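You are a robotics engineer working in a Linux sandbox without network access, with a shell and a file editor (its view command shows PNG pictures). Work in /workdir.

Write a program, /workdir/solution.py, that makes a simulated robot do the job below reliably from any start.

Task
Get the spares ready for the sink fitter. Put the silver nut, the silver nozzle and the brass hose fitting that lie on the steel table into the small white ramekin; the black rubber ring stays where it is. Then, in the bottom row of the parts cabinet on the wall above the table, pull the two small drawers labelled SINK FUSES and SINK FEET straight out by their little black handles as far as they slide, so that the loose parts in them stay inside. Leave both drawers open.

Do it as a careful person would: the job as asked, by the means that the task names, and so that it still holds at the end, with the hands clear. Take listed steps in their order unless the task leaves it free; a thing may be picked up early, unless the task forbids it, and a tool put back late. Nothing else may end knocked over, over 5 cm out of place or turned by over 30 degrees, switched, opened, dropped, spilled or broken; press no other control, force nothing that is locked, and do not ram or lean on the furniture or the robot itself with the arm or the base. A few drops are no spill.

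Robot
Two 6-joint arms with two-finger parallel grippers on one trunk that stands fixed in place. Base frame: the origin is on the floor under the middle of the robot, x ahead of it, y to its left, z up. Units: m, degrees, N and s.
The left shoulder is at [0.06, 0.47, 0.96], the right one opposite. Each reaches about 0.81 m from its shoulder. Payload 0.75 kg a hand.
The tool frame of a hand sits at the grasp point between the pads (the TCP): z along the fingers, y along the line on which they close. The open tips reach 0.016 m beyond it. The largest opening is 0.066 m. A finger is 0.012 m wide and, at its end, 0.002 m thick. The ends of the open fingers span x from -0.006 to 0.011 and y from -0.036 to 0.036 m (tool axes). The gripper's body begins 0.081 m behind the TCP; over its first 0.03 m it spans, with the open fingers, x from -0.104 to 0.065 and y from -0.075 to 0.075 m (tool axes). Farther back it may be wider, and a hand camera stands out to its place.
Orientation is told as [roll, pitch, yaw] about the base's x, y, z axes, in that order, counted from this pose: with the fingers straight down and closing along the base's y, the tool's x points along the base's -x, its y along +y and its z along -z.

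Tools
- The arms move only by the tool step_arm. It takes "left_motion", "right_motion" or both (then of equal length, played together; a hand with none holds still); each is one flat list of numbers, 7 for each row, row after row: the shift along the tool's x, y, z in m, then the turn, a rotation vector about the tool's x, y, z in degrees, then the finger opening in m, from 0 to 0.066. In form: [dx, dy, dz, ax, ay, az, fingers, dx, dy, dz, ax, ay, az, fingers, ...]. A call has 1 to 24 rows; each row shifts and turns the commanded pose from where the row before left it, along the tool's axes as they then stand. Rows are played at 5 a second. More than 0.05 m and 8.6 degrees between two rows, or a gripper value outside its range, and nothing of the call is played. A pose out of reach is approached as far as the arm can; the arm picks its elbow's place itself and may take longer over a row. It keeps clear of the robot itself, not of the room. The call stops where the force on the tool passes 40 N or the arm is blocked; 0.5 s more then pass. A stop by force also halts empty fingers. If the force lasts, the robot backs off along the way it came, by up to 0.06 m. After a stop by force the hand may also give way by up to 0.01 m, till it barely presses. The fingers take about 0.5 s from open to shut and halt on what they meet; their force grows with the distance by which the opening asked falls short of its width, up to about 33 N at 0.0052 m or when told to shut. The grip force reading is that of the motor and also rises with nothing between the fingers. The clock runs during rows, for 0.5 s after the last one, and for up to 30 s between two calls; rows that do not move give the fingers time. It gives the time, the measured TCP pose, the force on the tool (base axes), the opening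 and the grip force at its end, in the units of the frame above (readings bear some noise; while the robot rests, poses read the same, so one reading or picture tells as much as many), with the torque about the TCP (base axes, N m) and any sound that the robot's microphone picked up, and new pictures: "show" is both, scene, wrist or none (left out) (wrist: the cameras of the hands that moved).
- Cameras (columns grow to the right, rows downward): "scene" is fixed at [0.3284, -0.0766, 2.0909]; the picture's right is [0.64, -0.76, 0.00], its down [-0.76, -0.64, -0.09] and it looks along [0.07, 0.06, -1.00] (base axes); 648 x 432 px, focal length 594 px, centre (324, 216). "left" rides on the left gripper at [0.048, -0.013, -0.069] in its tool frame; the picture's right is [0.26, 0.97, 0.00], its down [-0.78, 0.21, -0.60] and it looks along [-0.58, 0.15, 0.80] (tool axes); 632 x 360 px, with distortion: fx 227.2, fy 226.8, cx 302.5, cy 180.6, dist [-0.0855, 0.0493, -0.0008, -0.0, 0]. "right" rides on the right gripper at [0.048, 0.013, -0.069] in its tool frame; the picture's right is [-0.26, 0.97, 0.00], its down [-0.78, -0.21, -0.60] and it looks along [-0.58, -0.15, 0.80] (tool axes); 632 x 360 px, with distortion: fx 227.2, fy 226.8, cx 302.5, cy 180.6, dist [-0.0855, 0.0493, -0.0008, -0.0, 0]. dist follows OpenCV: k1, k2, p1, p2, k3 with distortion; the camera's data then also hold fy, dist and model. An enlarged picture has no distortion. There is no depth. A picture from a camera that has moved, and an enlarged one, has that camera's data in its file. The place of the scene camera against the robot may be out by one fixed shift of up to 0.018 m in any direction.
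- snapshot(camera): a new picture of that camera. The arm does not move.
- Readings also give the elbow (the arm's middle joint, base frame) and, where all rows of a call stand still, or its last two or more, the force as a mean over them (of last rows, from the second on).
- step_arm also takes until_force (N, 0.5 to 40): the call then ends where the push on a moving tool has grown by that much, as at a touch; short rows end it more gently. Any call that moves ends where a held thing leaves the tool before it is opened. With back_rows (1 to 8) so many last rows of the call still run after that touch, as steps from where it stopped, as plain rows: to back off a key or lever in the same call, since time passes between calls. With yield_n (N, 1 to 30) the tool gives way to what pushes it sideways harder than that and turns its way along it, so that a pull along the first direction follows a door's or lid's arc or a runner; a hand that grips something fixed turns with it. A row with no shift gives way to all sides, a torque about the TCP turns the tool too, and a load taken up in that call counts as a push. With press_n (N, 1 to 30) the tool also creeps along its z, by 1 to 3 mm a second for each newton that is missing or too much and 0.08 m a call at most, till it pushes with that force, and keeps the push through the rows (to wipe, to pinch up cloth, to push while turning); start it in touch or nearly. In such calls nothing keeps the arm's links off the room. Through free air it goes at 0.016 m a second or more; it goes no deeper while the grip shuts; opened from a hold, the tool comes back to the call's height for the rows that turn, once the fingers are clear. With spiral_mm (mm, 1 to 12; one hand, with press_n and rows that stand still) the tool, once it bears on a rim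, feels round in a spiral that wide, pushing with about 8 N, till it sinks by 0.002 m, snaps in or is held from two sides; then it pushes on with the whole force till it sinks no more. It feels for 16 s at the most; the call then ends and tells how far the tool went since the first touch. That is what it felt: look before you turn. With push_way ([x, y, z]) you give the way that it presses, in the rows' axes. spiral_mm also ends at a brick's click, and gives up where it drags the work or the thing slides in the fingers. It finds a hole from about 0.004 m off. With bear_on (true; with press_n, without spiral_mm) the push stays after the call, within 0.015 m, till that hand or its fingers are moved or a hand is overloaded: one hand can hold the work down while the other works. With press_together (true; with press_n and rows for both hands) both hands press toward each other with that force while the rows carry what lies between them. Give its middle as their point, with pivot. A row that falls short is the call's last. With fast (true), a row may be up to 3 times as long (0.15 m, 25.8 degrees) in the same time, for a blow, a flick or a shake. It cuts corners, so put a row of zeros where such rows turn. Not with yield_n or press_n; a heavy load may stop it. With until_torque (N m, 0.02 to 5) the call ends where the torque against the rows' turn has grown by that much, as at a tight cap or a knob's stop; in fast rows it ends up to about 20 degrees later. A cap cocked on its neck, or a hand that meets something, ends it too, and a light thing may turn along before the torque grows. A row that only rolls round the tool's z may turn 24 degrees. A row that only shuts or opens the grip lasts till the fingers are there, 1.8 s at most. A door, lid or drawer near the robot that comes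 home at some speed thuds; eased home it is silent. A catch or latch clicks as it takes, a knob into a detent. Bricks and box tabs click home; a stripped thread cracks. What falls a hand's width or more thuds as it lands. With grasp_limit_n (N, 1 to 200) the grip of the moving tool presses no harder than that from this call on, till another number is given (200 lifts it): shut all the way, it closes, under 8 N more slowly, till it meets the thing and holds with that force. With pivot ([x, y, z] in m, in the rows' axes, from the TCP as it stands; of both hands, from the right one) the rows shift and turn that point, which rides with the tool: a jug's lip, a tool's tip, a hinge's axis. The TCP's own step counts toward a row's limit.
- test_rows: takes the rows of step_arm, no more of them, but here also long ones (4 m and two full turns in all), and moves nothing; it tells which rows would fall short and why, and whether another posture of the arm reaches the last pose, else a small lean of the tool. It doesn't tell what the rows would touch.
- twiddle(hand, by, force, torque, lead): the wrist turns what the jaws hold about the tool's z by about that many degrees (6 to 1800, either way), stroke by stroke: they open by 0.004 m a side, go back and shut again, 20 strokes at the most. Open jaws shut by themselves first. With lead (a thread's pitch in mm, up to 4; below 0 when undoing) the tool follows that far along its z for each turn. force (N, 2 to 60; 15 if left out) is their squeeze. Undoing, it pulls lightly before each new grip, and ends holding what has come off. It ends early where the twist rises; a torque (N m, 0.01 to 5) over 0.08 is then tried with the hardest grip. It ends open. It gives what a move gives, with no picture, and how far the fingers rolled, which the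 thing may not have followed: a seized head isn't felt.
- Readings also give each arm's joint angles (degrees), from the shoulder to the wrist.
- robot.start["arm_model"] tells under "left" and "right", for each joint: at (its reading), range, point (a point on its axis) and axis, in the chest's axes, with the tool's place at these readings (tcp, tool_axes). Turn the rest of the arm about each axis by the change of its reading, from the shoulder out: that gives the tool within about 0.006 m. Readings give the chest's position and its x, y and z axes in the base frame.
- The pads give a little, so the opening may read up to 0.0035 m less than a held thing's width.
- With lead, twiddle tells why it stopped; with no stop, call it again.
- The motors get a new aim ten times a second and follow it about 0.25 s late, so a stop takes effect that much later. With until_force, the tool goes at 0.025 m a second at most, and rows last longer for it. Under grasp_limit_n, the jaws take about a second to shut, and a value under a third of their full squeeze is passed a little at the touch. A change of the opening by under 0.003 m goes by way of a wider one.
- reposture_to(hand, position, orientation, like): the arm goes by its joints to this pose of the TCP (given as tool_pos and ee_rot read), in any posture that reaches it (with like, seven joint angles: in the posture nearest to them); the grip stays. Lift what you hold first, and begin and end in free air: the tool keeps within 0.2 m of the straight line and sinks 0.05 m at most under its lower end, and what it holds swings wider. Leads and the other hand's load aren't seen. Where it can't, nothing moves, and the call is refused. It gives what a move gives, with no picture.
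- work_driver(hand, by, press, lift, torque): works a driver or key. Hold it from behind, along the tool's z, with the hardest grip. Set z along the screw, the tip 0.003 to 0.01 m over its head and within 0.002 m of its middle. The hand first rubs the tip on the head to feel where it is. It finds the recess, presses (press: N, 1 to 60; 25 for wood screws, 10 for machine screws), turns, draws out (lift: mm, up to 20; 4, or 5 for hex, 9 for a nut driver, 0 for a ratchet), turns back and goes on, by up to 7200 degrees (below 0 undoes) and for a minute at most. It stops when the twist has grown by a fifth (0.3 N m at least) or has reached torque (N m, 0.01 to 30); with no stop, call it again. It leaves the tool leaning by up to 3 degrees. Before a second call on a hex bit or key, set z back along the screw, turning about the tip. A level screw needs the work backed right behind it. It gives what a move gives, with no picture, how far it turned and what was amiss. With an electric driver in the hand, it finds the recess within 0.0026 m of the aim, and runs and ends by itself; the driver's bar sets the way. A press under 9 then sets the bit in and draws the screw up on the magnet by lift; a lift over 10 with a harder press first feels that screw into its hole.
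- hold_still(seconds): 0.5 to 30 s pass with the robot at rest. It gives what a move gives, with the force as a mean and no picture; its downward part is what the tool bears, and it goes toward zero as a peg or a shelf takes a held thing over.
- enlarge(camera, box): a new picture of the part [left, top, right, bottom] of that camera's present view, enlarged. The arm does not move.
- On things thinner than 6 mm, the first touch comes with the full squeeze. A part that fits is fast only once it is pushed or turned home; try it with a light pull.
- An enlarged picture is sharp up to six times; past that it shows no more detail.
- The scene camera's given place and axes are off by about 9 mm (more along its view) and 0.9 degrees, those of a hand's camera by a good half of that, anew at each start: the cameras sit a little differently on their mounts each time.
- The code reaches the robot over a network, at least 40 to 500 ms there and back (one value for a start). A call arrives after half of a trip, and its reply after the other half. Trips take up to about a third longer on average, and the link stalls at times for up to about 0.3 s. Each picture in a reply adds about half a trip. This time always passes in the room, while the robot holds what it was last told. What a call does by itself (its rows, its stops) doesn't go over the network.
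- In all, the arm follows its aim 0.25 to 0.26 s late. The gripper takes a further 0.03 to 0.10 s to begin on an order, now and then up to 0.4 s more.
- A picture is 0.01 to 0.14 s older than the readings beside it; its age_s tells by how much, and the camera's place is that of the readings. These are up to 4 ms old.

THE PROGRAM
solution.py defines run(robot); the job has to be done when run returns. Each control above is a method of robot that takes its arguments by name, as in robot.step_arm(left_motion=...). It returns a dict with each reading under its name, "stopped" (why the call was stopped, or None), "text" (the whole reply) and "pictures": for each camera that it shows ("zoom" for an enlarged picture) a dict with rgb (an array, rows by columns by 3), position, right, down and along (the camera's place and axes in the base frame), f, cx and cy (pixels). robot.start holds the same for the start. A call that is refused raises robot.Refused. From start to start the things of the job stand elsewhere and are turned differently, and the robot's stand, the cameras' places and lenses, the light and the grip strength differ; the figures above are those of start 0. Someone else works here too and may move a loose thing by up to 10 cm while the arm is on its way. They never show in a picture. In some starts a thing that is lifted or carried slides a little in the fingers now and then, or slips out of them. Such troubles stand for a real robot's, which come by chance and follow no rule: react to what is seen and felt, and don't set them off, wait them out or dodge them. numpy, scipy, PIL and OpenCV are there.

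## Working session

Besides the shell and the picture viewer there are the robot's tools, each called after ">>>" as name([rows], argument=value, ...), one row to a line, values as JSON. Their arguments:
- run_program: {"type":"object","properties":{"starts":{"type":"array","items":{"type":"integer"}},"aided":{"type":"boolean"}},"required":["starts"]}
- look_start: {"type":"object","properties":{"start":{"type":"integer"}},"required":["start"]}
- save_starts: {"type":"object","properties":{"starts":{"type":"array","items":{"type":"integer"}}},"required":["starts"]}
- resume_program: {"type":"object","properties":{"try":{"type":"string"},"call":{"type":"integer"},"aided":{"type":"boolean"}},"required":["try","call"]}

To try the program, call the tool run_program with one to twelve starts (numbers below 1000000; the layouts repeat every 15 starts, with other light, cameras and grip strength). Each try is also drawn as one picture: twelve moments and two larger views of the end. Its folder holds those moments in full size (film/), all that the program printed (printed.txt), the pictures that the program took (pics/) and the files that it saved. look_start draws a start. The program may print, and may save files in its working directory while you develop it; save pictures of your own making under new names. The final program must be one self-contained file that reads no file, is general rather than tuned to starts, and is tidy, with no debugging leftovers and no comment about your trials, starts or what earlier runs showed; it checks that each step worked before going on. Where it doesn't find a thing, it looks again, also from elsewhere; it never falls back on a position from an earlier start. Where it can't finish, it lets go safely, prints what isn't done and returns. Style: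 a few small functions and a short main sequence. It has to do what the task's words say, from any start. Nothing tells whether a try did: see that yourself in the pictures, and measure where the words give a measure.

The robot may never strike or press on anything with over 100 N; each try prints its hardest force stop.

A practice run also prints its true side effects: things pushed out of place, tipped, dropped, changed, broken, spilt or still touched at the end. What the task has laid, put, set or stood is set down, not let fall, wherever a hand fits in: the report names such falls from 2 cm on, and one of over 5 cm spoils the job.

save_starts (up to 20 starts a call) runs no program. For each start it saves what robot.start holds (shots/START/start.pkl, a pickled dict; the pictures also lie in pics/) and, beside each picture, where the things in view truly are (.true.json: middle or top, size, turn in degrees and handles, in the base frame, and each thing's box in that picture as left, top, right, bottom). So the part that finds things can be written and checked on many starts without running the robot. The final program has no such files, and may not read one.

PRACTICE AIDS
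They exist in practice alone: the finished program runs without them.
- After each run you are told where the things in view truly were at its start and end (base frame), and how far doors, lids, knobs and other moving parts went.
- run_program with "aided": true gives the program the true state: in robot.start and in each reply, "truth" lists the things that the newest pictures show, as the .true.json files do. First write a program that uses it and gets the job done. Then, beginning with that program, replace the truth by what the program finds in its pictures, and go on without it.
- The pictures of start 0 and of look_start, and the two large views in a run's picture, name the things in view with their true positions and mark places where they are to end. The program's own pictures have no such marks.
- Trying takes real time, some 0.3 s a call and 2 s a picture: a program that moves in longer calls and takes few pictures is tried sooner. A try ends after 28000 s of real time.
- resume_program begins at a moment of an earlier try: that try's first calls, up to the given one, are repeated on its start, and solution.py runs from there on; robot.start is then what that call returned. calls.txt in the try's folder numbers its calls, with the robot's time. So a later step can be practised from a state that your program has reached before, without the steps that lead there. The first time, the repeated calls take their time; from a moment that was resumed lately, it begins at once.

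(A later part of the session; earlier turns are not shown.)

```bash
cd /workdir/dev; cat p2_sight.py
```

```text
# ---------------------------------------------------------------- shapes
# A shape gives the points and tangents of the edges that it shows to an eye.

def strokes(lines, step):
    """Points and tangents along polylines."""
    points, tangents = [], []
    for line in map(np.array, lines):
        way = np.r_[0, np.cumsum(length(np.diff(line, axis=0)))]
        at = np.arange(way[-1] % step / 2, way[-1], step)
        points.append(np.stack([np.interp(at, way, axis) for axis in line.T], 1))
        tangents.append(unit(np.diff(line, axis=0))[np.searchsorted(way, at, "right") - 1])
    return np.concatenate(points), np.concatenate(tangents)


class Turned:
    """A solid given by rings (radius, height in mm), of which the first `hexagons` have six sides."""

    def __init__(self, rings, hexagons=0, ribs=()):
        self.rings, self.hexagons = np.array(rings) / 1000, hexagons
        self.ribs = [np.array(edge) / 1000 @ rot("z", angle) for edge in ribs for angle in np.arange(14) * 360 / 14]
        self.radius, self.height = self.rings.max(0)
        out, up = np.diff([[0, 0], *self.rings, [0, self.height]], axis=0).T
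        ridges = np.flatnonzero(out[:-1] * up[1:] >= up[:-1] * out[1:])
        self.loops = [self.ring(k, np.linspace(0, 2 * np.pi, 7 if k < hexagons else 37)) for k in ridges]
        self.hull, self.middle = np.concatenate(self.loops), UP * self.height / 2

    def ring(self, k, angles):
        radius, height = self.rings[k]
        return np.stack([radius * np.cos(angles), radius * np.sin(angles), height + 0 * angles], -1)

    def resting(self, place, turn=np.eye(3), level=TABLE_Z):
        """Its pose when it rests on a level, turned so, with its middle over `place`."""
        return frame([*(place - turn @ self.middle)[:2], level - (self.hull @ turn[2]).min()], turn)

    def turns(self, way):
        """The turns at which it can rest "upright", "fallen" over or "leaning" on something."""
        fallen = (104, 180) if self.hexagons else (90, 131, 180)
        tilts = {"upright": (0,), "fallen": fallen, "leaning": (0, 20, 40, 60, 80, *fallen)}[way]
        return [rot("ZYZ", [yaw, tilt, roll]) for tilt in tilts for yaw in range(0, 360 if tilt % 180 else 1, 15)
                for roll in ((10, 30, 50) if self.hexagons and tilt != 104 else (30,))]

    def __call__(self, eye):
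        lines = self.loops + self.ribs
        for k, (radius, height) in enumerate(self.rings):
            if k and height - self.rings[k - 1, 1] > 0.003:
                graze = np.arccos(radius / max(length(eye[:2]), radius)) * np.array([-1, 1])
                sides = np.arange(6) * np.pi / 3 if k < self.hexagons else np.arctan2(eye[1], eye[0]) + graze
                lines += list(np.stack([self.ring(k - 1, sides), self.ring(k, sides)], 1))
        points, tangents = strokes(lines, self.radius / 7)
        x, y, z = (points + unit(eye - points) * np.linspace(0.001, 3 * self.radius, 40)[:, None, None]).T
        flat = np.cos(np.arctan2(y, x) % (np.pi / 3) - np.pi / 6) / np.cos(np.pi / 6)
        out = np.hypot(x, y) * np.where(z < np.r_[0, self.rings[:, 1]][self.hexagons], flat, 1)
        seen = np.all(out > np.interp(z, self.rings[:, 1], self.rings[:, 0], 0, 0) - 0.0003, 1)
        return points[seen], tangents[seen]


SHAPES = {    # the most distinct first, which is the order in which they are looked for
    "ramekin": Turned([(35.5, 0), (38.1, 2), (42, 42), (37.9, 42)]),
    "ring": Turned([(23, 0), (23, 5), (15.5, 5)]),
    "nut": Turned([(13.5, 0), (15, 1.3), (15, 7.4), (13.5, 9), (6.2, 9), (8, 10.5), (8, 15.3), (6.5, 17)],
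                  ribs=[[(15, y, 1.3), (15, y, 7.4)] for y in (-1.2, 1.2)]),
    "hose fitting": Turned([(11.5, 0), (13, 1.1), (13, 8.3), (11.5, 10), (4.3, 10), (6.4, 11.5),
                            *[(6.4 + (step == 0), z + step) for z in (18.8, 26, 33.1) for step in (-0.9, 0, 0.9)],
                            (6.4, 34.8), (4.8, 36.3)], 4),
    "nozzle": Turned([(9.7, 0), (11, 1.5), (11, 6.3), (9.7, 8.2), (5, 8.2), (7, 9.5), (7, 22.5), (5.5, 24), (2, 24)], 4),
}


def fingertips(width):
    corners = np.array([(11.1, 6.8, 2), (8, 1.5, 16), (8, 0, 16), (-1.8, 0, 16), (-6.5, 1.1, 2)]) / 1000
    outline = strokes([(corners + [0, width / 2, 0]) * [1, side, 1] for side in (-1, 1)], 0.0006)
    return lambda eye: outline


def drawer_fronts(handles, step):
    """The shape of the drawer fronts whose handles have their middles at these places."""
    bend = np.linspace(0, np.pi / 2, 6)
    half = np.r_[[[0.028, FRONT, 0]], 0.0125 * np.c_[np.cos(bend), np.sin(bend) - 1, 0 * bend] + [0.0155, 0, 0]]
    bar = np.r_[half, half[::-1] * [-1, 1, 1]]
    face = np.array([[x * 0.0475, FRONT, 0.014 + z * 0.038] for x, z in [(-1, -1), (1, -1), (1, 1), (-1, 1), (-1, -1)]])

    def shape(eye):
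        lines = []
        for place in handles:
            flank = 0.004 * unit(np.cross(np.gradient(bar, axis=0), eye - bar - place))
            lines += [place + bar + flank, place + bar - flank, place + face]
        return strokes(lines, step)
    return shape


def handle_place(column, row=0, pulled=0.0):
    return np.array([column * COLUMN, pulled, HANDLE_Z + row * ROW])


def table_and_cabinet(eye):
    (right, back), (left, front) = TABLE
    edge = strokes([[[x, y, TABLE_Z] for x, y in [(right, back), (right, front), (left, front), (left, back)]]], 0.006)
    fronts = drawer_fronts([handle_place(*cell) for cell in np.ndindex(6, 4)], 0.025)(eye)
    return [np.concatenate(both) for both in zip(edge, fronts)]


# ---------------------------------------------------------------- seeing

# The score is the share of an outline that lies on edges; the merit also counts the outline's length.
Fit = namedtuple("Fit", "score merit pose")
NO_FIT = Fit(0, -np.inf, np.eye(4))


class View:
    """A picture free of distortion, its camera's pose and the run of its edges."""

    def __init__(self, picture, correction=np.eye(4)):
        self.rgb, self.f = picture["rgb"], picture["f"]
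        self.size = np.array(self.rgb.shape[1::-1])
        self.centre = np.array([picture["cx"], picture["cy"]]) - 0.5
        self.pose = correction @ frame(picture["position"], np.transpose([picture[k] for k in ("right", "down", "along")]))
        self.eye = self.pose[:3, 3]
        self.fields, self.unexplained = {}, np.ones(self.rgb.shape[:2], np.uint8)
        self.backdrop = None    # an earlier view from the same place, whose edges don't count

    def project(self, points):
        local = (points - self.eye) @ self.pose[:3, :3]
        return self.centre + self.f * local[..., :2] / np.maximum(local[..., 2:], 1e-3)

    def shows(self, points):
        pixels = self.project(points)
        return np.all((pixels >= 0) & (pixels < self.size - 1), -1)

    def colours(self, points):
        """The picture's colours at a two-dimensional array of points."""
        return cv2.remap(self.rgb, self.project(points).astype(np.float32), None, cv2.INTER_LINEAR).astype(float)

    def explain(self, outside, inside=None):
        """Leave the edges within a thing's corners, but for those in its hollow, out of all further fits."""
        for value, points in enumerate([outside] if inside is None else [outside, inside]):
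            cv2.fillConvexPoly(self.unexplained, cv2.convexHull(self.project(points).astype(np.int32)), value)
        self.fields = {}

    def edges(self, grain, blur):
        """Per pixel, twice the direction across its edge, as a vector as long as the edge is clear."""
        key = round(2 * max(grain, 1)) / 2, round(blur)
        if key not in self.fields and key[1]:
            self.fields[key] = cv2.GaussianBlur(self.edges(grain, 0), (0, 0), key[1])
        elif key not in self.fields:
            image = cv2.GaussianBlur(np.log(self.rgb.astype(np.float32) + 20), (0, 0), key[0])
            dy, dx = np.gradient(image * key[0], axis=(0, 1))
            double = ((dx + 1j * dy) ** 2).mean(-1)
            size = np.sqrt(abs(double)) + 1e-9
            usual = cv2.GaussianBlur(size, (0, 0), 6 * key[0]) + 0.004
            double *= np.tanh((size / usual) ** 2 / 2) / size ** 2
            field = np.stack([double.real, double.imag], -1).astype(np.float32)
            self.fields[key] = self.unexplained[..., None] * (field - (self.backdrop.edges(grain, 0) if self.backdrop else 0))
        return self.fields[key]

    def agreement(self, points, tangents, moves, grain, blur=0.0):
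        """How well an outline lies on edges, after each move (a shift and a small turn about its middle)."""
        run = (self.project(points + 1e-4 * tangents) - self.project(points)) @ [1, 1j]
        spans = length(np.cross(tangents, unit(points - self.eye)))
        across = -np.exp(2j * np.angle(run)) * spans / spans.sum()
        weights = np.stack([across.real, across.imag], -1).astype(np.float32).ravel()
        scale = self.f / length(points.mean(0) - self.eye)
        edges, axes = self.edges(grain * scale, blur * scale), np.eye(3)[:, None]
        effect = np.concatenate([[points - self.eye], axes + 0 * points, np.cross(axes, points - points.mean(0))])
        effect = (effect @ self.pose[:3, :3]).transpose(2, 0, 1).astype(np.float32)
        scores = []
        for some in np.array_split(np.c_[np.ones(len(moves)), moves].astype(np.float32), len(moves) // 1000 + 1):
            x, y, depth = some @ effect
            zoom, (cx, cy) = np.float32(self.f) / np.maximum(depth, 1e-3), self.centre.astype(np.float32)
            found = cv2.remap(edges, x * zoom + cx, y * zoom + cy, cv2.INTER_LINEAR)
            scores.append(found.reshape(len(some), -1) @ weights)
        return np.concatenate(scores)

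    def outline(self, shape, pose):
        points, tangents = shape(apply(np.linalg.inv(pose), self.eye))
        return apply(pose, points), tangents @ pose[:3, :3].T

    def leeway(self, point, across, along, tilt=0, yaw=0):
        """Rows of moves: so far across and along the line of sight, so many degrees of tilt and of yaw."""
        ray = unit(point - self.eye)
        side = unit(np.cross(ray, self.pose[:3, 0]))
        moves = np.diag(np.radians([0, 0, 0, tilt, tilt, yaw]))
        moves[:3, :3] = across * side, across * np.cross(ray, side), along * ray
        return moves

    def fit(self, shape, pose, leeway, grain, blur, tries=2000, rounds=16, toll=0.0):
        """The pose, within the leeway, at which a shape lies best on the edges, less a toll for moving it."""
        random = np.random.default_rng(0)
        points, tangents = self.outline(shape, pose)
        shares = random.uniform(-1, 1, (tries, len(leeway)))
        for width in np.linspace(blur, 0, rounds):
            tolls = toll * (1 - width / blur) * (shares ** 2).sum(1)
            best = shares[np.argsort(tolls - self.agreement(points, tangents, shares @ leeway, grain, width))[:40]]
            a, b, c = best[random.integers(40, size=(3, 400))]
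            stray = random.uniform(0, 1, (400, 1)) * (b - c) + 0.02 * width / blur * random.normal(size=a.shape)
            shares = np.r_[best, np.clip(a + stray, -1, 1)]
        move, middle = best[0] @ leeway, points.mean(0)
        pose = frame(middle + move[:3], Rotation.from_rotvec(move[3:]).as_matrix()) @ frame(-middle) @ pose
        points, tangents = self.outline(shape, pose)
        score = self.agreement(points, tangents, np.zeros((1, 6)), grain)[0] / max(self.shows(points).mean(), 0.6)
        return Fit(score, (score - 0.15) * np.sqrt(len(points)), pose)


def best_of(fits, count=1):
    return sorted(fits, key=lambda fit: -fit.merit)[:count]


def right_colour(view, name, pose):
    """Whether what lies at this pose is brass, black or silver, as the thing of that name is."""
    shape = SHAPES[name]
    body = shape.hull * [0.75, 0.75, 1] if name != "ring" else shape.ring(1, np.arange(40)) * [0.85, 0.85, 1]
    around = apply(pose, shape.middle) + 2 * shape.radius * np.c_[np.cos(np.arange(60)), np.sin(np.arange(60)), np.zeros(60)]
    around = around[view.shows(around)]
    if not len(around):
        return False
    own, table = (np.median(view.colours(points[None])[0], 0) + 10 for points in (apply(pose, body), around))
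    red, green, blue = np.log(own / table)
    return green < -0.15 if name == "ring" else (red - blue > 0.4) == (name == "hose fitting")


def lettering(ink):
    """Writing, cropped and brought to a standard size and contrast."""
    rows, columns = np.flatnonzero(ink.max(1) > 0.5), np.flatnonzero(ink.max(0) > 0.5)
    ink = cv2.resize(ink[rows[0]:rows[-1] + 1, columns[0]:columns[-1] + 1], (100, 12), interpolation=cv2.INTER_AREA)
    ink = cv2.GaussianBlur(ink, (0, 0), 0.8)
    return (ink - ink.mean()) / (ink.std() + 1e-6)


def label_misfit(view, room, handle, text):
    """How unlike the text the label over a handle is, with the letters' widths left free."""
    x, z = np.meshgrid(np.linspace(0.039, -0.039, 260), np.linspace(0.0435, 0.0235, 66))
    grey = view.colours(apply(room, handle + np.stack([x, FRONT + 0 * x, z], -1))).mean(-1)
    dark, light = np.percentile(grey, [3, 80])
    if light < dark + 20:
        return np.inf
    typed = cv2.putText(np.zeros((80, 45 * len(text)), np.uint8), text, (10, 60), cv2.FONT_HERSHEY_SIMPLEX, 2, 255, 7)
    seen, wanted = lettering(np.clip((light - grey) / (light - dark), 0, 1)), lettering(typed / 255)
    total = np.r_[0, np.full(99, np.inf)]
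    for cost in ((seen[:, :, None] - wanted[:, None]) ** 2).mean(0):
        total = cost + np.min([total + 0.3, np.r_[np.inf, total[:-1]], np.r_[np.inf, np.inf, total[:-2]] + 0.3], 0)
    return total[-1] / 100


class World:
    """The room and the things on its table, as last seen."""

    def __init__(self, robot):
        self.robot = robot
        self.things = {}    # name: pose, of what stands on the table
        self.stowed = {}    # name: pose from the ramekin's middle, of the parts that are in it
        self.pulled = {}    # column: how far that drawer of the bottom row is out
        self.backdrop = None    # the scene camera's view of the table without the things
        self.find_room()

    def find_room(self):
        """Fit the table and the cabinet, and correct the scene camera so that they come out level."""
        for reply in (self.robot.start, None, None):
            picture = (reply or self.robot.snapshot(camera="scene"))["pictures"]["scene"]
            view = View(picture)
            guesses = [frame([0.6, 0, 0], rot("z", yaw)) @ frame([-0.2, 0, 0]) for yaw in range(0, 181, 5)]
            rough = [view.fit(table_and_cabinet, pose, np.diag([0.25, 0.25, 0.01, 0, 0, 0.05]), 0.002, 0.008, 12000, 8)
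                     for pose in guesses]
            fit, = best_of(view.fit(table_and_cabinet, fit.pose, view.leeway(fit.pose[:3, 3] + UP, 0.025, 0.06, 3, 3),
                                    0.002, 0.006, 10000, 30) for fit in best_of(rough, 5))
            if fit.score > 0.27:
                self.correction = frame(view.eye, levelling(fit.pose)) @ frame(-view.eye)
                self.correction[2, 3] -= (self.correction @ fit.pose)[2, 3]
                self.room, self.scene = self.correction @ fit.pose, View(picture, self.correction)
                return
        raise Trouble("the table and the cabinet were not found")

    def places(self, step, margin):
        """A grid of places on the table."""
        low, high = TABLE + [[margin], [-margin]]
        lines = [np.linspace(a, b, int((b - a) / step) + 2) for a, b in zip(low, high)]
        return apply(self.room, list(itertools.product(*lines, [TABLE_Z])))

    def middle(self, name):
        return apply(self.things[name], SHAPES[name].middle)

    def table_view(self, zoom=4):
        """The scene camera's view of the table, pieced together from enlargements."""
        view = View(self.robot.snapshot(camera="scene")["pictures"]["scene"], self.correction)
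        spots = np.concatenate([self.places(0.02, 0) + height * UP for height in (0, 0.04)])
        pixels, tile = view.project(spots[view.shows(spots)]).astype(int), view.size // zoom
        low = np.maximum(pixels.min(0) - 3, 0)
        corners = np.minimum(low + np.unique((pixels - low) // tile, axis=0) * tile, view.size - tile)
        low, high = corners.min(0), corners.max(0) + tile
        rgb = cv2.resize(view.rgb[low[1]:high[1], low[0]:high[0]], None, fx=zoom, fy=zoom)
        for corner in corners:
            box = [int(v) for v in (*corner, *corner + tile)]
            piece = self.robot.enlarge(camera="scene", box=box)["pictures"]["zoom"]
            x, y = (corner - low) * zoom
            patch = rgb[y:y + view.size[1], x:x + view.size[0]]
            patch[:] = np.clip(piece["rgb"] * np.median((patch + 1.0) / (piece["rgb"] + 1.0), (0, 1)), 0, 255)
        return View({**piece, "rgb": rgb, "cx": piece["cx"] + x, "cy": piece["cy"] + y}, self.correction)

    def drawers(self):
        """The boxes that the pulled drawers fill."""
        return [np.array([[column * COLUMN - 0.05, FRONT, 1.2], [column * COLUMN + 0.05, FRONT + out, 1.28]])
                for column, out in self.pulled.items()]

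    def hidden(self, point, eye):
        """Whether the cabinet or one of its drawers stands between a point and an eye."""
        ray = apply(np.linalg.inv(self.room), np.linspace(point, eye, 60))
        return any(box_gap(ray, box).min() < 0.004 for box in [CABINET, *self.drawers()])

    def in_sight(self, point):
        """Whether the scene camera can see a point."""
        return self.scene.shows(point) and not self.hidden(point, self.scene.eye)

    def off_table(self, points):
        """How far points lie beyond the table's edge."""
        return box_gap(apply(np.linalg.inv(self.room), points)[..., :2], TABLE)

    def off_centre(self, point):
        """How far a point is from the ramekin's axis."""
        return length((point - self.middle("ramekin"))[:2]) if "ramekin" in self.things else np.inf

    def search(self, view, name, way):
        """The good fits of a thing that rests in this way: leaning in the ramekin, else on the table."""
        shape, rough, good = SHAPES[name], [], []
        places, level, reach, tilt = self.places(0.125, 0.06), TABLE_Z, 0.06, 3
        if way == "leaning":
            places, level, reach, tilt = [self.middle("ramekin")], FLOOR_Z, 0.027, 12
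        slide, tries = np.c_[reach * self.room[:3, :2].T, np.zeros((2, 3))], int(2.2e6 * reach ** 2)
        for place in places:
            rough += best_of((view.fit(shape, shape.resting(place, turn, level), slide, 0.0005, 0.001, tries, 4)
                              for turn in shape.turns(way)), 24 // len(places))
        for fit in best_of(rough, 16):
            fit = view.fit(shape, fit.pose, view.leeway(fit.pose[:3, 3], 0.002, 0.01, tilt, 13), 0.0005, 0.0005, 500, 8)
            place = apply(fit.pose, shape.middle)
            possible = name == "ramekin" or not 0.027 < self.off_centre(place) < 0.048
            if fit.score > 0.33 and possible and self.in_sight(place) and right_colour(view, name, fit.pose):
                good.append(fit)
        return good

    def survey(self, names=SHAPES):
        """Look for things with the scene camera. Gives the fits of those that it sees."""
        view, seen = self.table_view(), {}
        view.backdrop = self.backdrop
        for name in names:
            ways = ["upright", "fallen"] + ["leaning"] * ("ramekin" in self.things)
            fits = self.search(view, name, ways.pop(-1 if name in self.stowed else 0))
            if name in PARTS and not any(fit.score > 0.4 for fit in fits):
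                fits += [fit for way in ways for fit in self.search(view, name, way)]
            if fits:
                shape, pose, seen[name] = SHAPES[name], best_of(fits)[0].pose, best_of(fits)[0]
                place = apply(pose, shape.middle)
                self.note(name, pose)
                hollow = apply(pose, shape.loops[-1] * [0.93, 0.93, 1]) if name == "ramekin" else None
                view.explain(place + 1.1 * (apply(pose, shape.hull) - place), hollow)
        if not self.backdrop and all(name in seen for name in ("ramekin", *PARTS)):
            self.backdrop = view
        return seen

    def note(self, name, pose):
        """Take note that a thing has come to rest about this pose, in the ramekin or on the table."""
        shape, place = SHAPES[name], apply(pose, SHAPES[name].middle)
        if name in PARTS and self.off_centre(place) < 0.04:
            self.things.pop(name, None)
            self.stowed[name] = frame(-self.middle("ramekin")) @ shape.resting(place, pose[:3, :3], FLOOR_Z)
        else:
            self.things[name] = shape.resting(place, standing(pose))

    def lose(self, name, pose):
        """Take note that a part fell from this pose: into the ramekin if that is below, else to a place unknown."""
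        self.note(name, pose)
        self.things.pop(name, None)

    def left_out(self):
        """The parts that aren't known to be in the ramekin."""
        return [name for name in PARTS if name in self.things or name not in self.stowed]

    def tubes(self, skip=()):
        """The things on the table and in the ramekin as upright tubes: middle, inner and outer radius, top."""
        things = {name: frame(self.middle("ramekin")) @ pose for name, pose in self.stowed.items() if "ramekin" in self.things}
        for name, pose in {**things, **self.things}.items():
            if name not in skip:
                hull, middle = apply(pose, SHAPES[name].hull), apply(pose, SHAPES[name].middle)
                yield middle, 0.038 if name == "ramekin" else -1, length((hull - middle)[:, :2]).max(), hull[:, 2].max()

    def gaps(self, points, skip=()):
        """Distances from points to the furniture, less a margin, and to the things on the table."""
        local = apply(np.linalg.inv(self.room), points)
        with_handles = [box + [[0, 0, -0.01], [0, 0.03, 0]] for box in self.drawers()]
        gaps = [box_gap(local, box) - 0.012 for box in [*FURNITURE, *with_handles]]
        gaps += [box_gap(local, np.c_[TABLE, [0, TABLE_Z]]) + 0.004, box_gap(points, PLATE) - 0.01]
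        return np.min(gaps + [tube_gap(points, *tube) for tube in self.tubes(skip)], 0)
```

```bash
cd /workdir/dev; cat x_log.py x_fault.py tr.sh show.py
```

```text
# ================================================================ development log
import pickle as _pk, time as _time, traceback as _tb
_NAMES={'nut':'wash arm nut','nozzle':'rinse nozzle','hose fitting':'hose tail','ramekin':'ramekin'}
_LOG=[]; _S={'t':0,'n':0,'truth':{},'reply':None,'view':None}
def _mm(v): return np.round(np.asarray(v)*1000,1)
_OUT=open('trace.txt','w'); _print=print
def _say(*a): _print(f"[{_S['n']:3d} {_S['t']:6.1f}]",*a,flush=True,file=_OUT)
def print(*a): _print(*a); _say('PRINT',*a)
class _Robot:
    def __init__(s,r):
        s.r=r; s.start=r.start; s.Refused=r.Refused; s.note(r.start)
    def note(s,rep):
        _S['t']=rep.get('time',_S['t'])
        for t in rep.get('truth',[]) or []:
            o=_S['truth'].get(t['name']); _S['truth'][t['name']]=t
            if o and 'centre' in t and 'drawer' not in t['name'] and t['name']!=_S.get('held') and length(np.subtract(t['centre'],o['centre']))>0.003:
                _say('   TRUTH MOVED',t['name'],_mm(np.subtract(t['centre'],o['centre'])),'tilt',t.get('tilt'))
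    def __getattr__(s,k):
        def f(**kw):
            rep=getattr(s.r,k)(**kw); _S['n']+=1; s.note(rep)
            if k not in('enlarge','snapshot'):
                _S['reply']=rep
                if rep['stopped'] or 'short' in rep['text']: _say('   STOP',rep['stopped'],'|',rep['text'][:300].replace('\n',' / ') if not rep['stopped'] else '')
                for key in rep:
                    if 'sound' in key and rep[key]: _say('   SOUND',key,rep[key])
            return rep
        return f
def _keep(tag,view,items=(),**kw):
    e=dict(n=_S['n'],tag=tag,jpg=cv2.imencode('.jpg',view.rgb[...,::-1],[1,96])[1],f=view.f,centre=view.centre,pose=view.pose,pts=[view.project(view.outline(sh,p)[0]).astype(np.float16) for sh,p in items],truth=dict(_S['truth']),**kw)
    _LOG.append(e); return len(_LOG)-1
def _wrap(owner,name,after=None,before=None):
    get,put=(owner.get,owner.__setitem__) if isinstance(owner,dict) else (lambda k:getattr(owner,k),lambda k,v:setattr(owner,k,v))
    old=get(name)
    def new(*a,**k):
        c=before(*a,**k) if before else None
        r=old(*a,**k)
        if after: after(r,c,*a,**k)
        return r
    put(name,new)
_G=globals(); _FITS=[]
_wrap(View,'fit',lambda r,c,v,shape,*a,**k:_FITS.append((shape,r)))
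def _looked(r,c,*a,**k): _S['view']=r; _S['pose0']=r.pose; _FITS.clear()
_wrap(Arm,'look',_looked); _wrap(World,'table_view',_looked)
def _st(arm):
    r=_S['reply'] or {}
    return f"lead {_mm((arm.aim-arm.reading)[:3,3])} F {r.get(arm.side+'_force')} w {arm.width} bend {np.degrees(inverse(arm.side,arm.reading)[2]):.0f}"
def _desc(arm,P):
    q=np.degrees(arm.joints(P)); return f"at {_mm(P[:3,3])} pitch {np.degrees(np.arcsin(-P[2,2])):.0f} q {np.round(q)}"
def _seen(kind,fit,arm,name,guess,reach,ok):
    sh=SHAPES[name]
    i=_keep(f"{kind} {name} {fit.score:.2f}{'' if ok else ' NO'}",_S['view'],[(sh,fit.pose)],name=name,guess=guess,fit=fit.pose,hand=arm.pose,q=arm.angles,side=arm.side,width=arm.width,reach=reach,load=arm.load,room=arm.world.room)
    _say(f"  {kind}#{i} {name} r{reach*1000:.0f} score {fit.score:.2f} {'' if ok else 'NONE'} shift {_mm(apply(fit.pose,sh.middle)-apply(guess,sh.middle))} tilt {np.degrees(np.arccos(min(fit.pose[2,2],1))):.1f}")
_wrap(_G,'find',lambda r,c,arm,name,place,reach:_seen('find',r if r.score else best_of([f for _,f in _FITS])[0],arm,name,SHAPES[name].resting(place),reach,r.score))
_wrap(_G,'track',lambda r,c,arm,name,pose,reach,tilt:_seen('load' if tilt>10 else 'track',r,arm,name,pose,reach,1))
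def _cal(r,c,arm):
    if c<0.9 and not arm.load:
        i=_keep(f"fingers {_FITS[-1][1].score:.2f}",_S['view'],[(_FITS[-1][0],_FITS[-1][1].pose)])
        _say(f"  calibrate#{i} {arm.side} {_FITS[-1][1].score:.2f} mount {_mm(arm.mount.pose[:3,3])}")
_wrap(Arm,'calibrate',_cal,lambda arm:arm.mount.score)
def _survey(r,c,w,names=SHAPES):
    i=_keep('survey',_S['view'],[(SHAPES[n],f.pose) for n,f in r.items()],room=w.room,things=dict(w.things))
    def one(n,f):
        p=apply(f.pose,SHAPES[n].middle); t=_S['truth'].get(_NAMES.get(n))
        return f"{n[:4]} {f.score:.2f}"+(' IN' if n in w.stowed and n not in w.things else '')+(f" t{np.degrees(np.arccos(min(1,f.pose[2,2]))):.0f}" if f.pose[2,2]<.97 else '')+(f" e{np.round(_mm(p[:2]-t['centre'][:2]))}" if t else '')
    _say(f"survey#{i} cpu {_time.process_time()-c:.0f}s",'; '.join(one(n,f) for n,f in r.items()),*(['| MISSING',[n for n in names if n not in r]] if len(r)<len(names) else []))
_wrap(World,'survey',_survey,lambda *a:_time.process_time())
_wrap(World,'find_room',lambda r,c,w:_say('room',_mm(w.room[:3,3]),round(np.degrees(np.arctan2(w.room[1,0],w.room[0,0])),1)))
_wrap(Arm,'settle',lambda r,c,arm,goal,*a:_say(f"  settle {r} calls {_S['n']-c} miss {_mm((arm.pose-goal)[:3,3])} deg {degrees_apart(arm.pose,goal):.1f}",_st(arm)),lambda *a:_S['n'])
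_wrap(Arm,'travel',lambda r,c,arm,goal,*a:_say(f" travel {arm.side} {_desc(arm,goal)} miss {_mm((arm.pose-goal)[:3,3])}",_st(arm)))
_wrap(Arm,'fingers',lambda r,c,arm,o:_say(f"  fingers {o:.4f} moved {_mm(arm.pose[:3,3]-c)}",_st(arm)),lambda arm,o:arm.pose[:3,3])
for _n in ('pick_up','put_in_ramekin','put_on_table','set_down','scout','pull_drawer','find_drawers'):
    _wrap(_G,_n,None,lambda arm,*a,_n=_n:_say('==',_n,getattr(arm,'side',''),[x for x in a if isinstance(x,(str,int))]))
def _rel(r,c,arm):
    low=apply(r@arm.load[1],SHAPES[arm.load[0]].hull)[:,2].min()-FLOOR_Z
    _say(f"  release plan fall {low*1000:.0f} slot {_mm((apply(r,arm.load[1][:3,3])-arm.world.middle('ramekin'))[:2])} held {_mm(arm.load[1][:3,3])}",_desc(arm,r))
_wrap(_G,'release_pose',_rel)
_wrap(Arm,'lower',lambda r,c,arm,goal:_say(f"  lower miss {_mm((arm.pose-goal)[:3,3])}",_st(arm)))
def _err(arm): return f"offsets {np.degrees(arm.offsets).round(1)} shift {_mm(arm.shift)}"
_wrap(_G,'spot',lambda r,c,arm,*a:_say("  spot",r,_err(arm)))
_wrap(Arm,'pause',lambda r,c,arm:_say(f"  pause moved {_mm((arm.pose-c)[:3,3])}"),lambda arm:arm.pose)
_wrap(_G,'pick_up',lambda r,c,arm,*a:_say("  picked",_err(arm)))
_wrap(Arm,'fingers',None,lambda arm,o:o==0 and _S.update(held=_NAMES.get(_S.get('want'))))
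_wrap(_G,'pick_up',None,lambda arm,name:_S.update(want=name,held=None))
def _letgo(arm):
    n,held=arm.load; T=_S['truth']; w=arm.world
    if _NAMES[n] in T and 'ramekin' in w.things and 'ramekin' in T:
        t=T[_NAMES[n]]; P=arm.pose@held
        _say(f" LETGO {n} believed {_mm((apply(P,SHAPES[n].middle)-w.middle('ramekin'))[:2])} gap {1000*(apply(P,SHAPES[n].hull)[:,2].min()-FLOOR_Z):.0f} tilt {np.degrees(np.arccos(min(1,P[2,2]))):.0f} true {_mm(np.subtract(t['centre'],T['ramekin']['centre'])[:2])} gap {1000*(t['foot_top_z'][0]-FLOOR_Z):.0f} tilt {t.get('tilt')}")
_wrap(_G,'let_go',lambda *a:_S.update(held=None),_letgo)
_wrap(Arm,'detour',lambda r,c,arm,end:abs(r[15]-(r[0]+r[-1])/2).max()>1e-6 and _say(f"  detour via {np.degrees(r[15]-(r[0]+r[-1])/2).round()} least gap {1000*arm.clearance(r,arm.grip).min():.0f}"))
_wrap(Arm,'glide',lambda r,c,arm,goal,*a:arm.grip==0 and not arm.load and _say(f"   pull {r} moved(room) {_mm((arm.pose-c)[:3,3]@arm.world.room[:3,:3])}",_st(arm)),lambda arm,*a:arm.pose)
def _cab(arm,column,reach,tilt,old=sight_cabinet):
    before=arm.pose
    try: return old(arm,column,reach,tilt)
    finally:
        v=_S['view']; sh,f=_FITS[-1]
        i=_keep(f"cab{column} {f.score:.2f}",v,[(sh,f.pose)],room=arm.world.room,fit=f.pose,hand=before,q=arm.angles,side=arm.side,column=column,pulled=dict(arm.world.pulled))
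        _say(f"  cabinet#{i} col {column} score {f.score:.2f} moved(room) {_mm((arm.pose-before)[:3,3]@arm.world.room[:3,:3])} deg {degrees_apart(arm.pose,before):.1f}")
sight_cabinet=_cab
_wrap(_G,'label_misfit',lambda r,c,v,room,h,text:_say(f"  label#{_keep('label',v,room=room,handle=h) if text==LABELS[0] else ''} {text} {r:.2f}"))
def _meas(r,c,arm,column):
    sh,f=max(_FITS,key=lambda p:p[1].merit); i=_keep(f"out {f.score:.2f}",_S['view'],[(sh,f.pose)])
    _say(f"  drawer#{i} col {column} felt {c} seen {(np.linalg.inv(arm.world.room)@f.pose)[1,3]:.4f} score {f.score:.2f}")
_wrap(_G,'see_drawer',_meas,lambda arm,column:arm.world.pulled.get(column))
_wrap(_G,'draw_out',lambda r,c,arm,column:_say(f"  draw_out {r} felt {(arm.pose-c)[:3,3]@arm.world.room[:3,1]:.4f}",_st(arm)),lambda arm,column:arm.pose)
_wrap(_G,'find_corner',lambda r,c,arm,out:_say(f"  corner last phantom {_FITS[-1][1].score:.2f} {_err(arm)}"))
_wrap(Arm,'back_off',lambda r,c,arm:_S['n']>c[0] and _say(f"  back_off {arm.side} {_mm((arm.pose-c[1])[:3,3])}"),lambda arm:(_S['n'],arm.pose))
_run=run
def run(robot):
    np.set_printoptions(suppress=True,linewidth=250)
    try: _run(_Robot(robot))
    finally:
        import resource; _say('cpu',round(_time.process_time()),'MB',resource.getrusage(0).ru_maxrss//1024); _pk.dump(_LOG,open('log.pkl','wb'))

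# ================================================================ injected faults, to exercise the recovery code
import json as _json
_RAM=_json.load(open('/workdir/dev/ramekins.json')); _PLAN=[]
def _take(kind,name=None):
    for f in _PLAN:
        if f[0]==kind and f[1]==name: _PLAN.remove(f); _say('## FAULT',f); return f
def _drop(arm):
    arm.order('step_arm',**{arm.side+'_motion':[0,0,0,0,0,0,arm.width+0.014]*3}); _S['held']=None
    _say('   dropped from',_mm(arm.pose[:3,3]))
_oplay=Arm.play; _stage={'now':None}
def _play(arm,poses):
    if arm.load and _stage['now']=='carry' and len(poses)>6:
        f=_take('carry',arm.load[0])
        if f:
            k=max(1,int(len(poses)*f[2])); _oplay(arm,poses[:k]); _drop(arm); return _oplay(arm,poses[k-1:k+1])
    return _oplay(arm,poses)
Arm.play=_play
def _shift(w,name,d): w.things[name]=frame([d[0],d[1],0])@w.things[name]
def _after_pick(r,c,arm,name):
    _stage['now']='carry'
    if _take('lift',name): _drop(arm); arm.play([arm.aim]*2)
    f=_take('slide',name)
    if f: arm.load=name,frame(np.array(f[2]),rot('y',f[3]))@arm.load[1]
    f=_take('ramekin',name)
    if f: _shift(arm.world,'ramekin',f[2])
def _before_pick(arm,name):
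    _stage['now']=None
    f=_take('moved',name)
    if f: _shift(arm.world,name,f[2])
_wrap(_G,'pick_up',_after_pick,_before_pick)
def _after_face(r,c,arm,name,reach):
    _stage['now']=None
    if not r: return
    f=_take('late',name if name!='ramekin' else 'ramekin '+arm.load[0])
    if f: _shift(arm.world,name,f[2])
_wrap(_G,'spot',_after_face)
def _before_lower(arm,goal):
    if arm.load and _take('rim',arm.load[0]): _drop(arm)
_wrap(Arm,'lower',None,_before_lower)
_run2=run
def run(robot):
    c=[t['centre'][:2] for t in robot.start['truth'] if t['name']=='ramekin'][0]
    layout=min(_RAM,key=lambda k:length(np.subtract(_RAM[k],c)))
    _PLAN.extend(_json.load(open('/workdir/dev/faults.json')).get(layout,[]))
    if _take('nodrawers'): _G['open_drawers']=lambda arm:[]
    _run2(robot)
#!/bin/bash
# tr.sh run from to : compact trace
awk -v a=${2:-0} -v b=${3:-99999} '{n=$0; sub(/^\[ */,"",n); split(n,x," "); if (x[1]+0>=a && x[1]+0<=b) print}' /workdir/runs/$1/trace.txt | sed -E 's/  */ /g; s/\[ /[/g; s/ \]/]/g; s/ merit [0-9.-]*//; s/^\[([0-9]+) [0-9.]+\]/\1/; s/ up 1.00//g; s/([0-9])\.([] ])/\1\2/g' | cut -c1-260
import sys,pickle,cv2,numpy as np,re,glob
# show.py run regex cols scale [raw]
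run=sys.argv[1]; pat=sys.argv[2]; cols=int(sys.argv[3]); sc=float(sys.argv[4]); ims=[]
for d in sorted(glob.glob(f'/workdir/runs/{run}')):
  for k,e in enumerate(pickle.load(open(d+'/log.pkl','rb'))):
    if re.search(pat,f"{k}:{e['tag']}"):
        im=cv2.imdecode(e['jpg'],1); s=sc*632/im.shape[1] if e['tag']=='survey' else sc
        im=cv2.resize(im,None,fx=s,fy=s,interpolation=cv2.INTER_AREA)
        if len(sys.argv)<6:
          for P in e['pts']:
            for u in (P.astype(float)+.5)*s-.5:
                if np.all(abs(u)<5000): cv2.circle(im,(int(u[0]*16),int(u[1]*16)),7,(0,0,255),-1,cv2.LINE_AA,4)
        cv2.putText(im,f"{d.split('start')[-1]} {k}:{e['tag']}",(3,12),0,0.45,(0,255,255),1); ims.append(im)
H=max(i.shape[0] for i in ims);W=max(i.shape[1] for i in ims)
o=np.zeros(((len(ims)+cols-1)//cols*H,cols*W,3),np.uint8)
for k,im in enumerate(ims): o[k//cols*H:k//cols*H+im.shape[0],k%cols*W:k%cols*W+im.shape[1]]=im
cv2.imwrite('/tmp/m.png',o); print(len(ims),o.shape)
```

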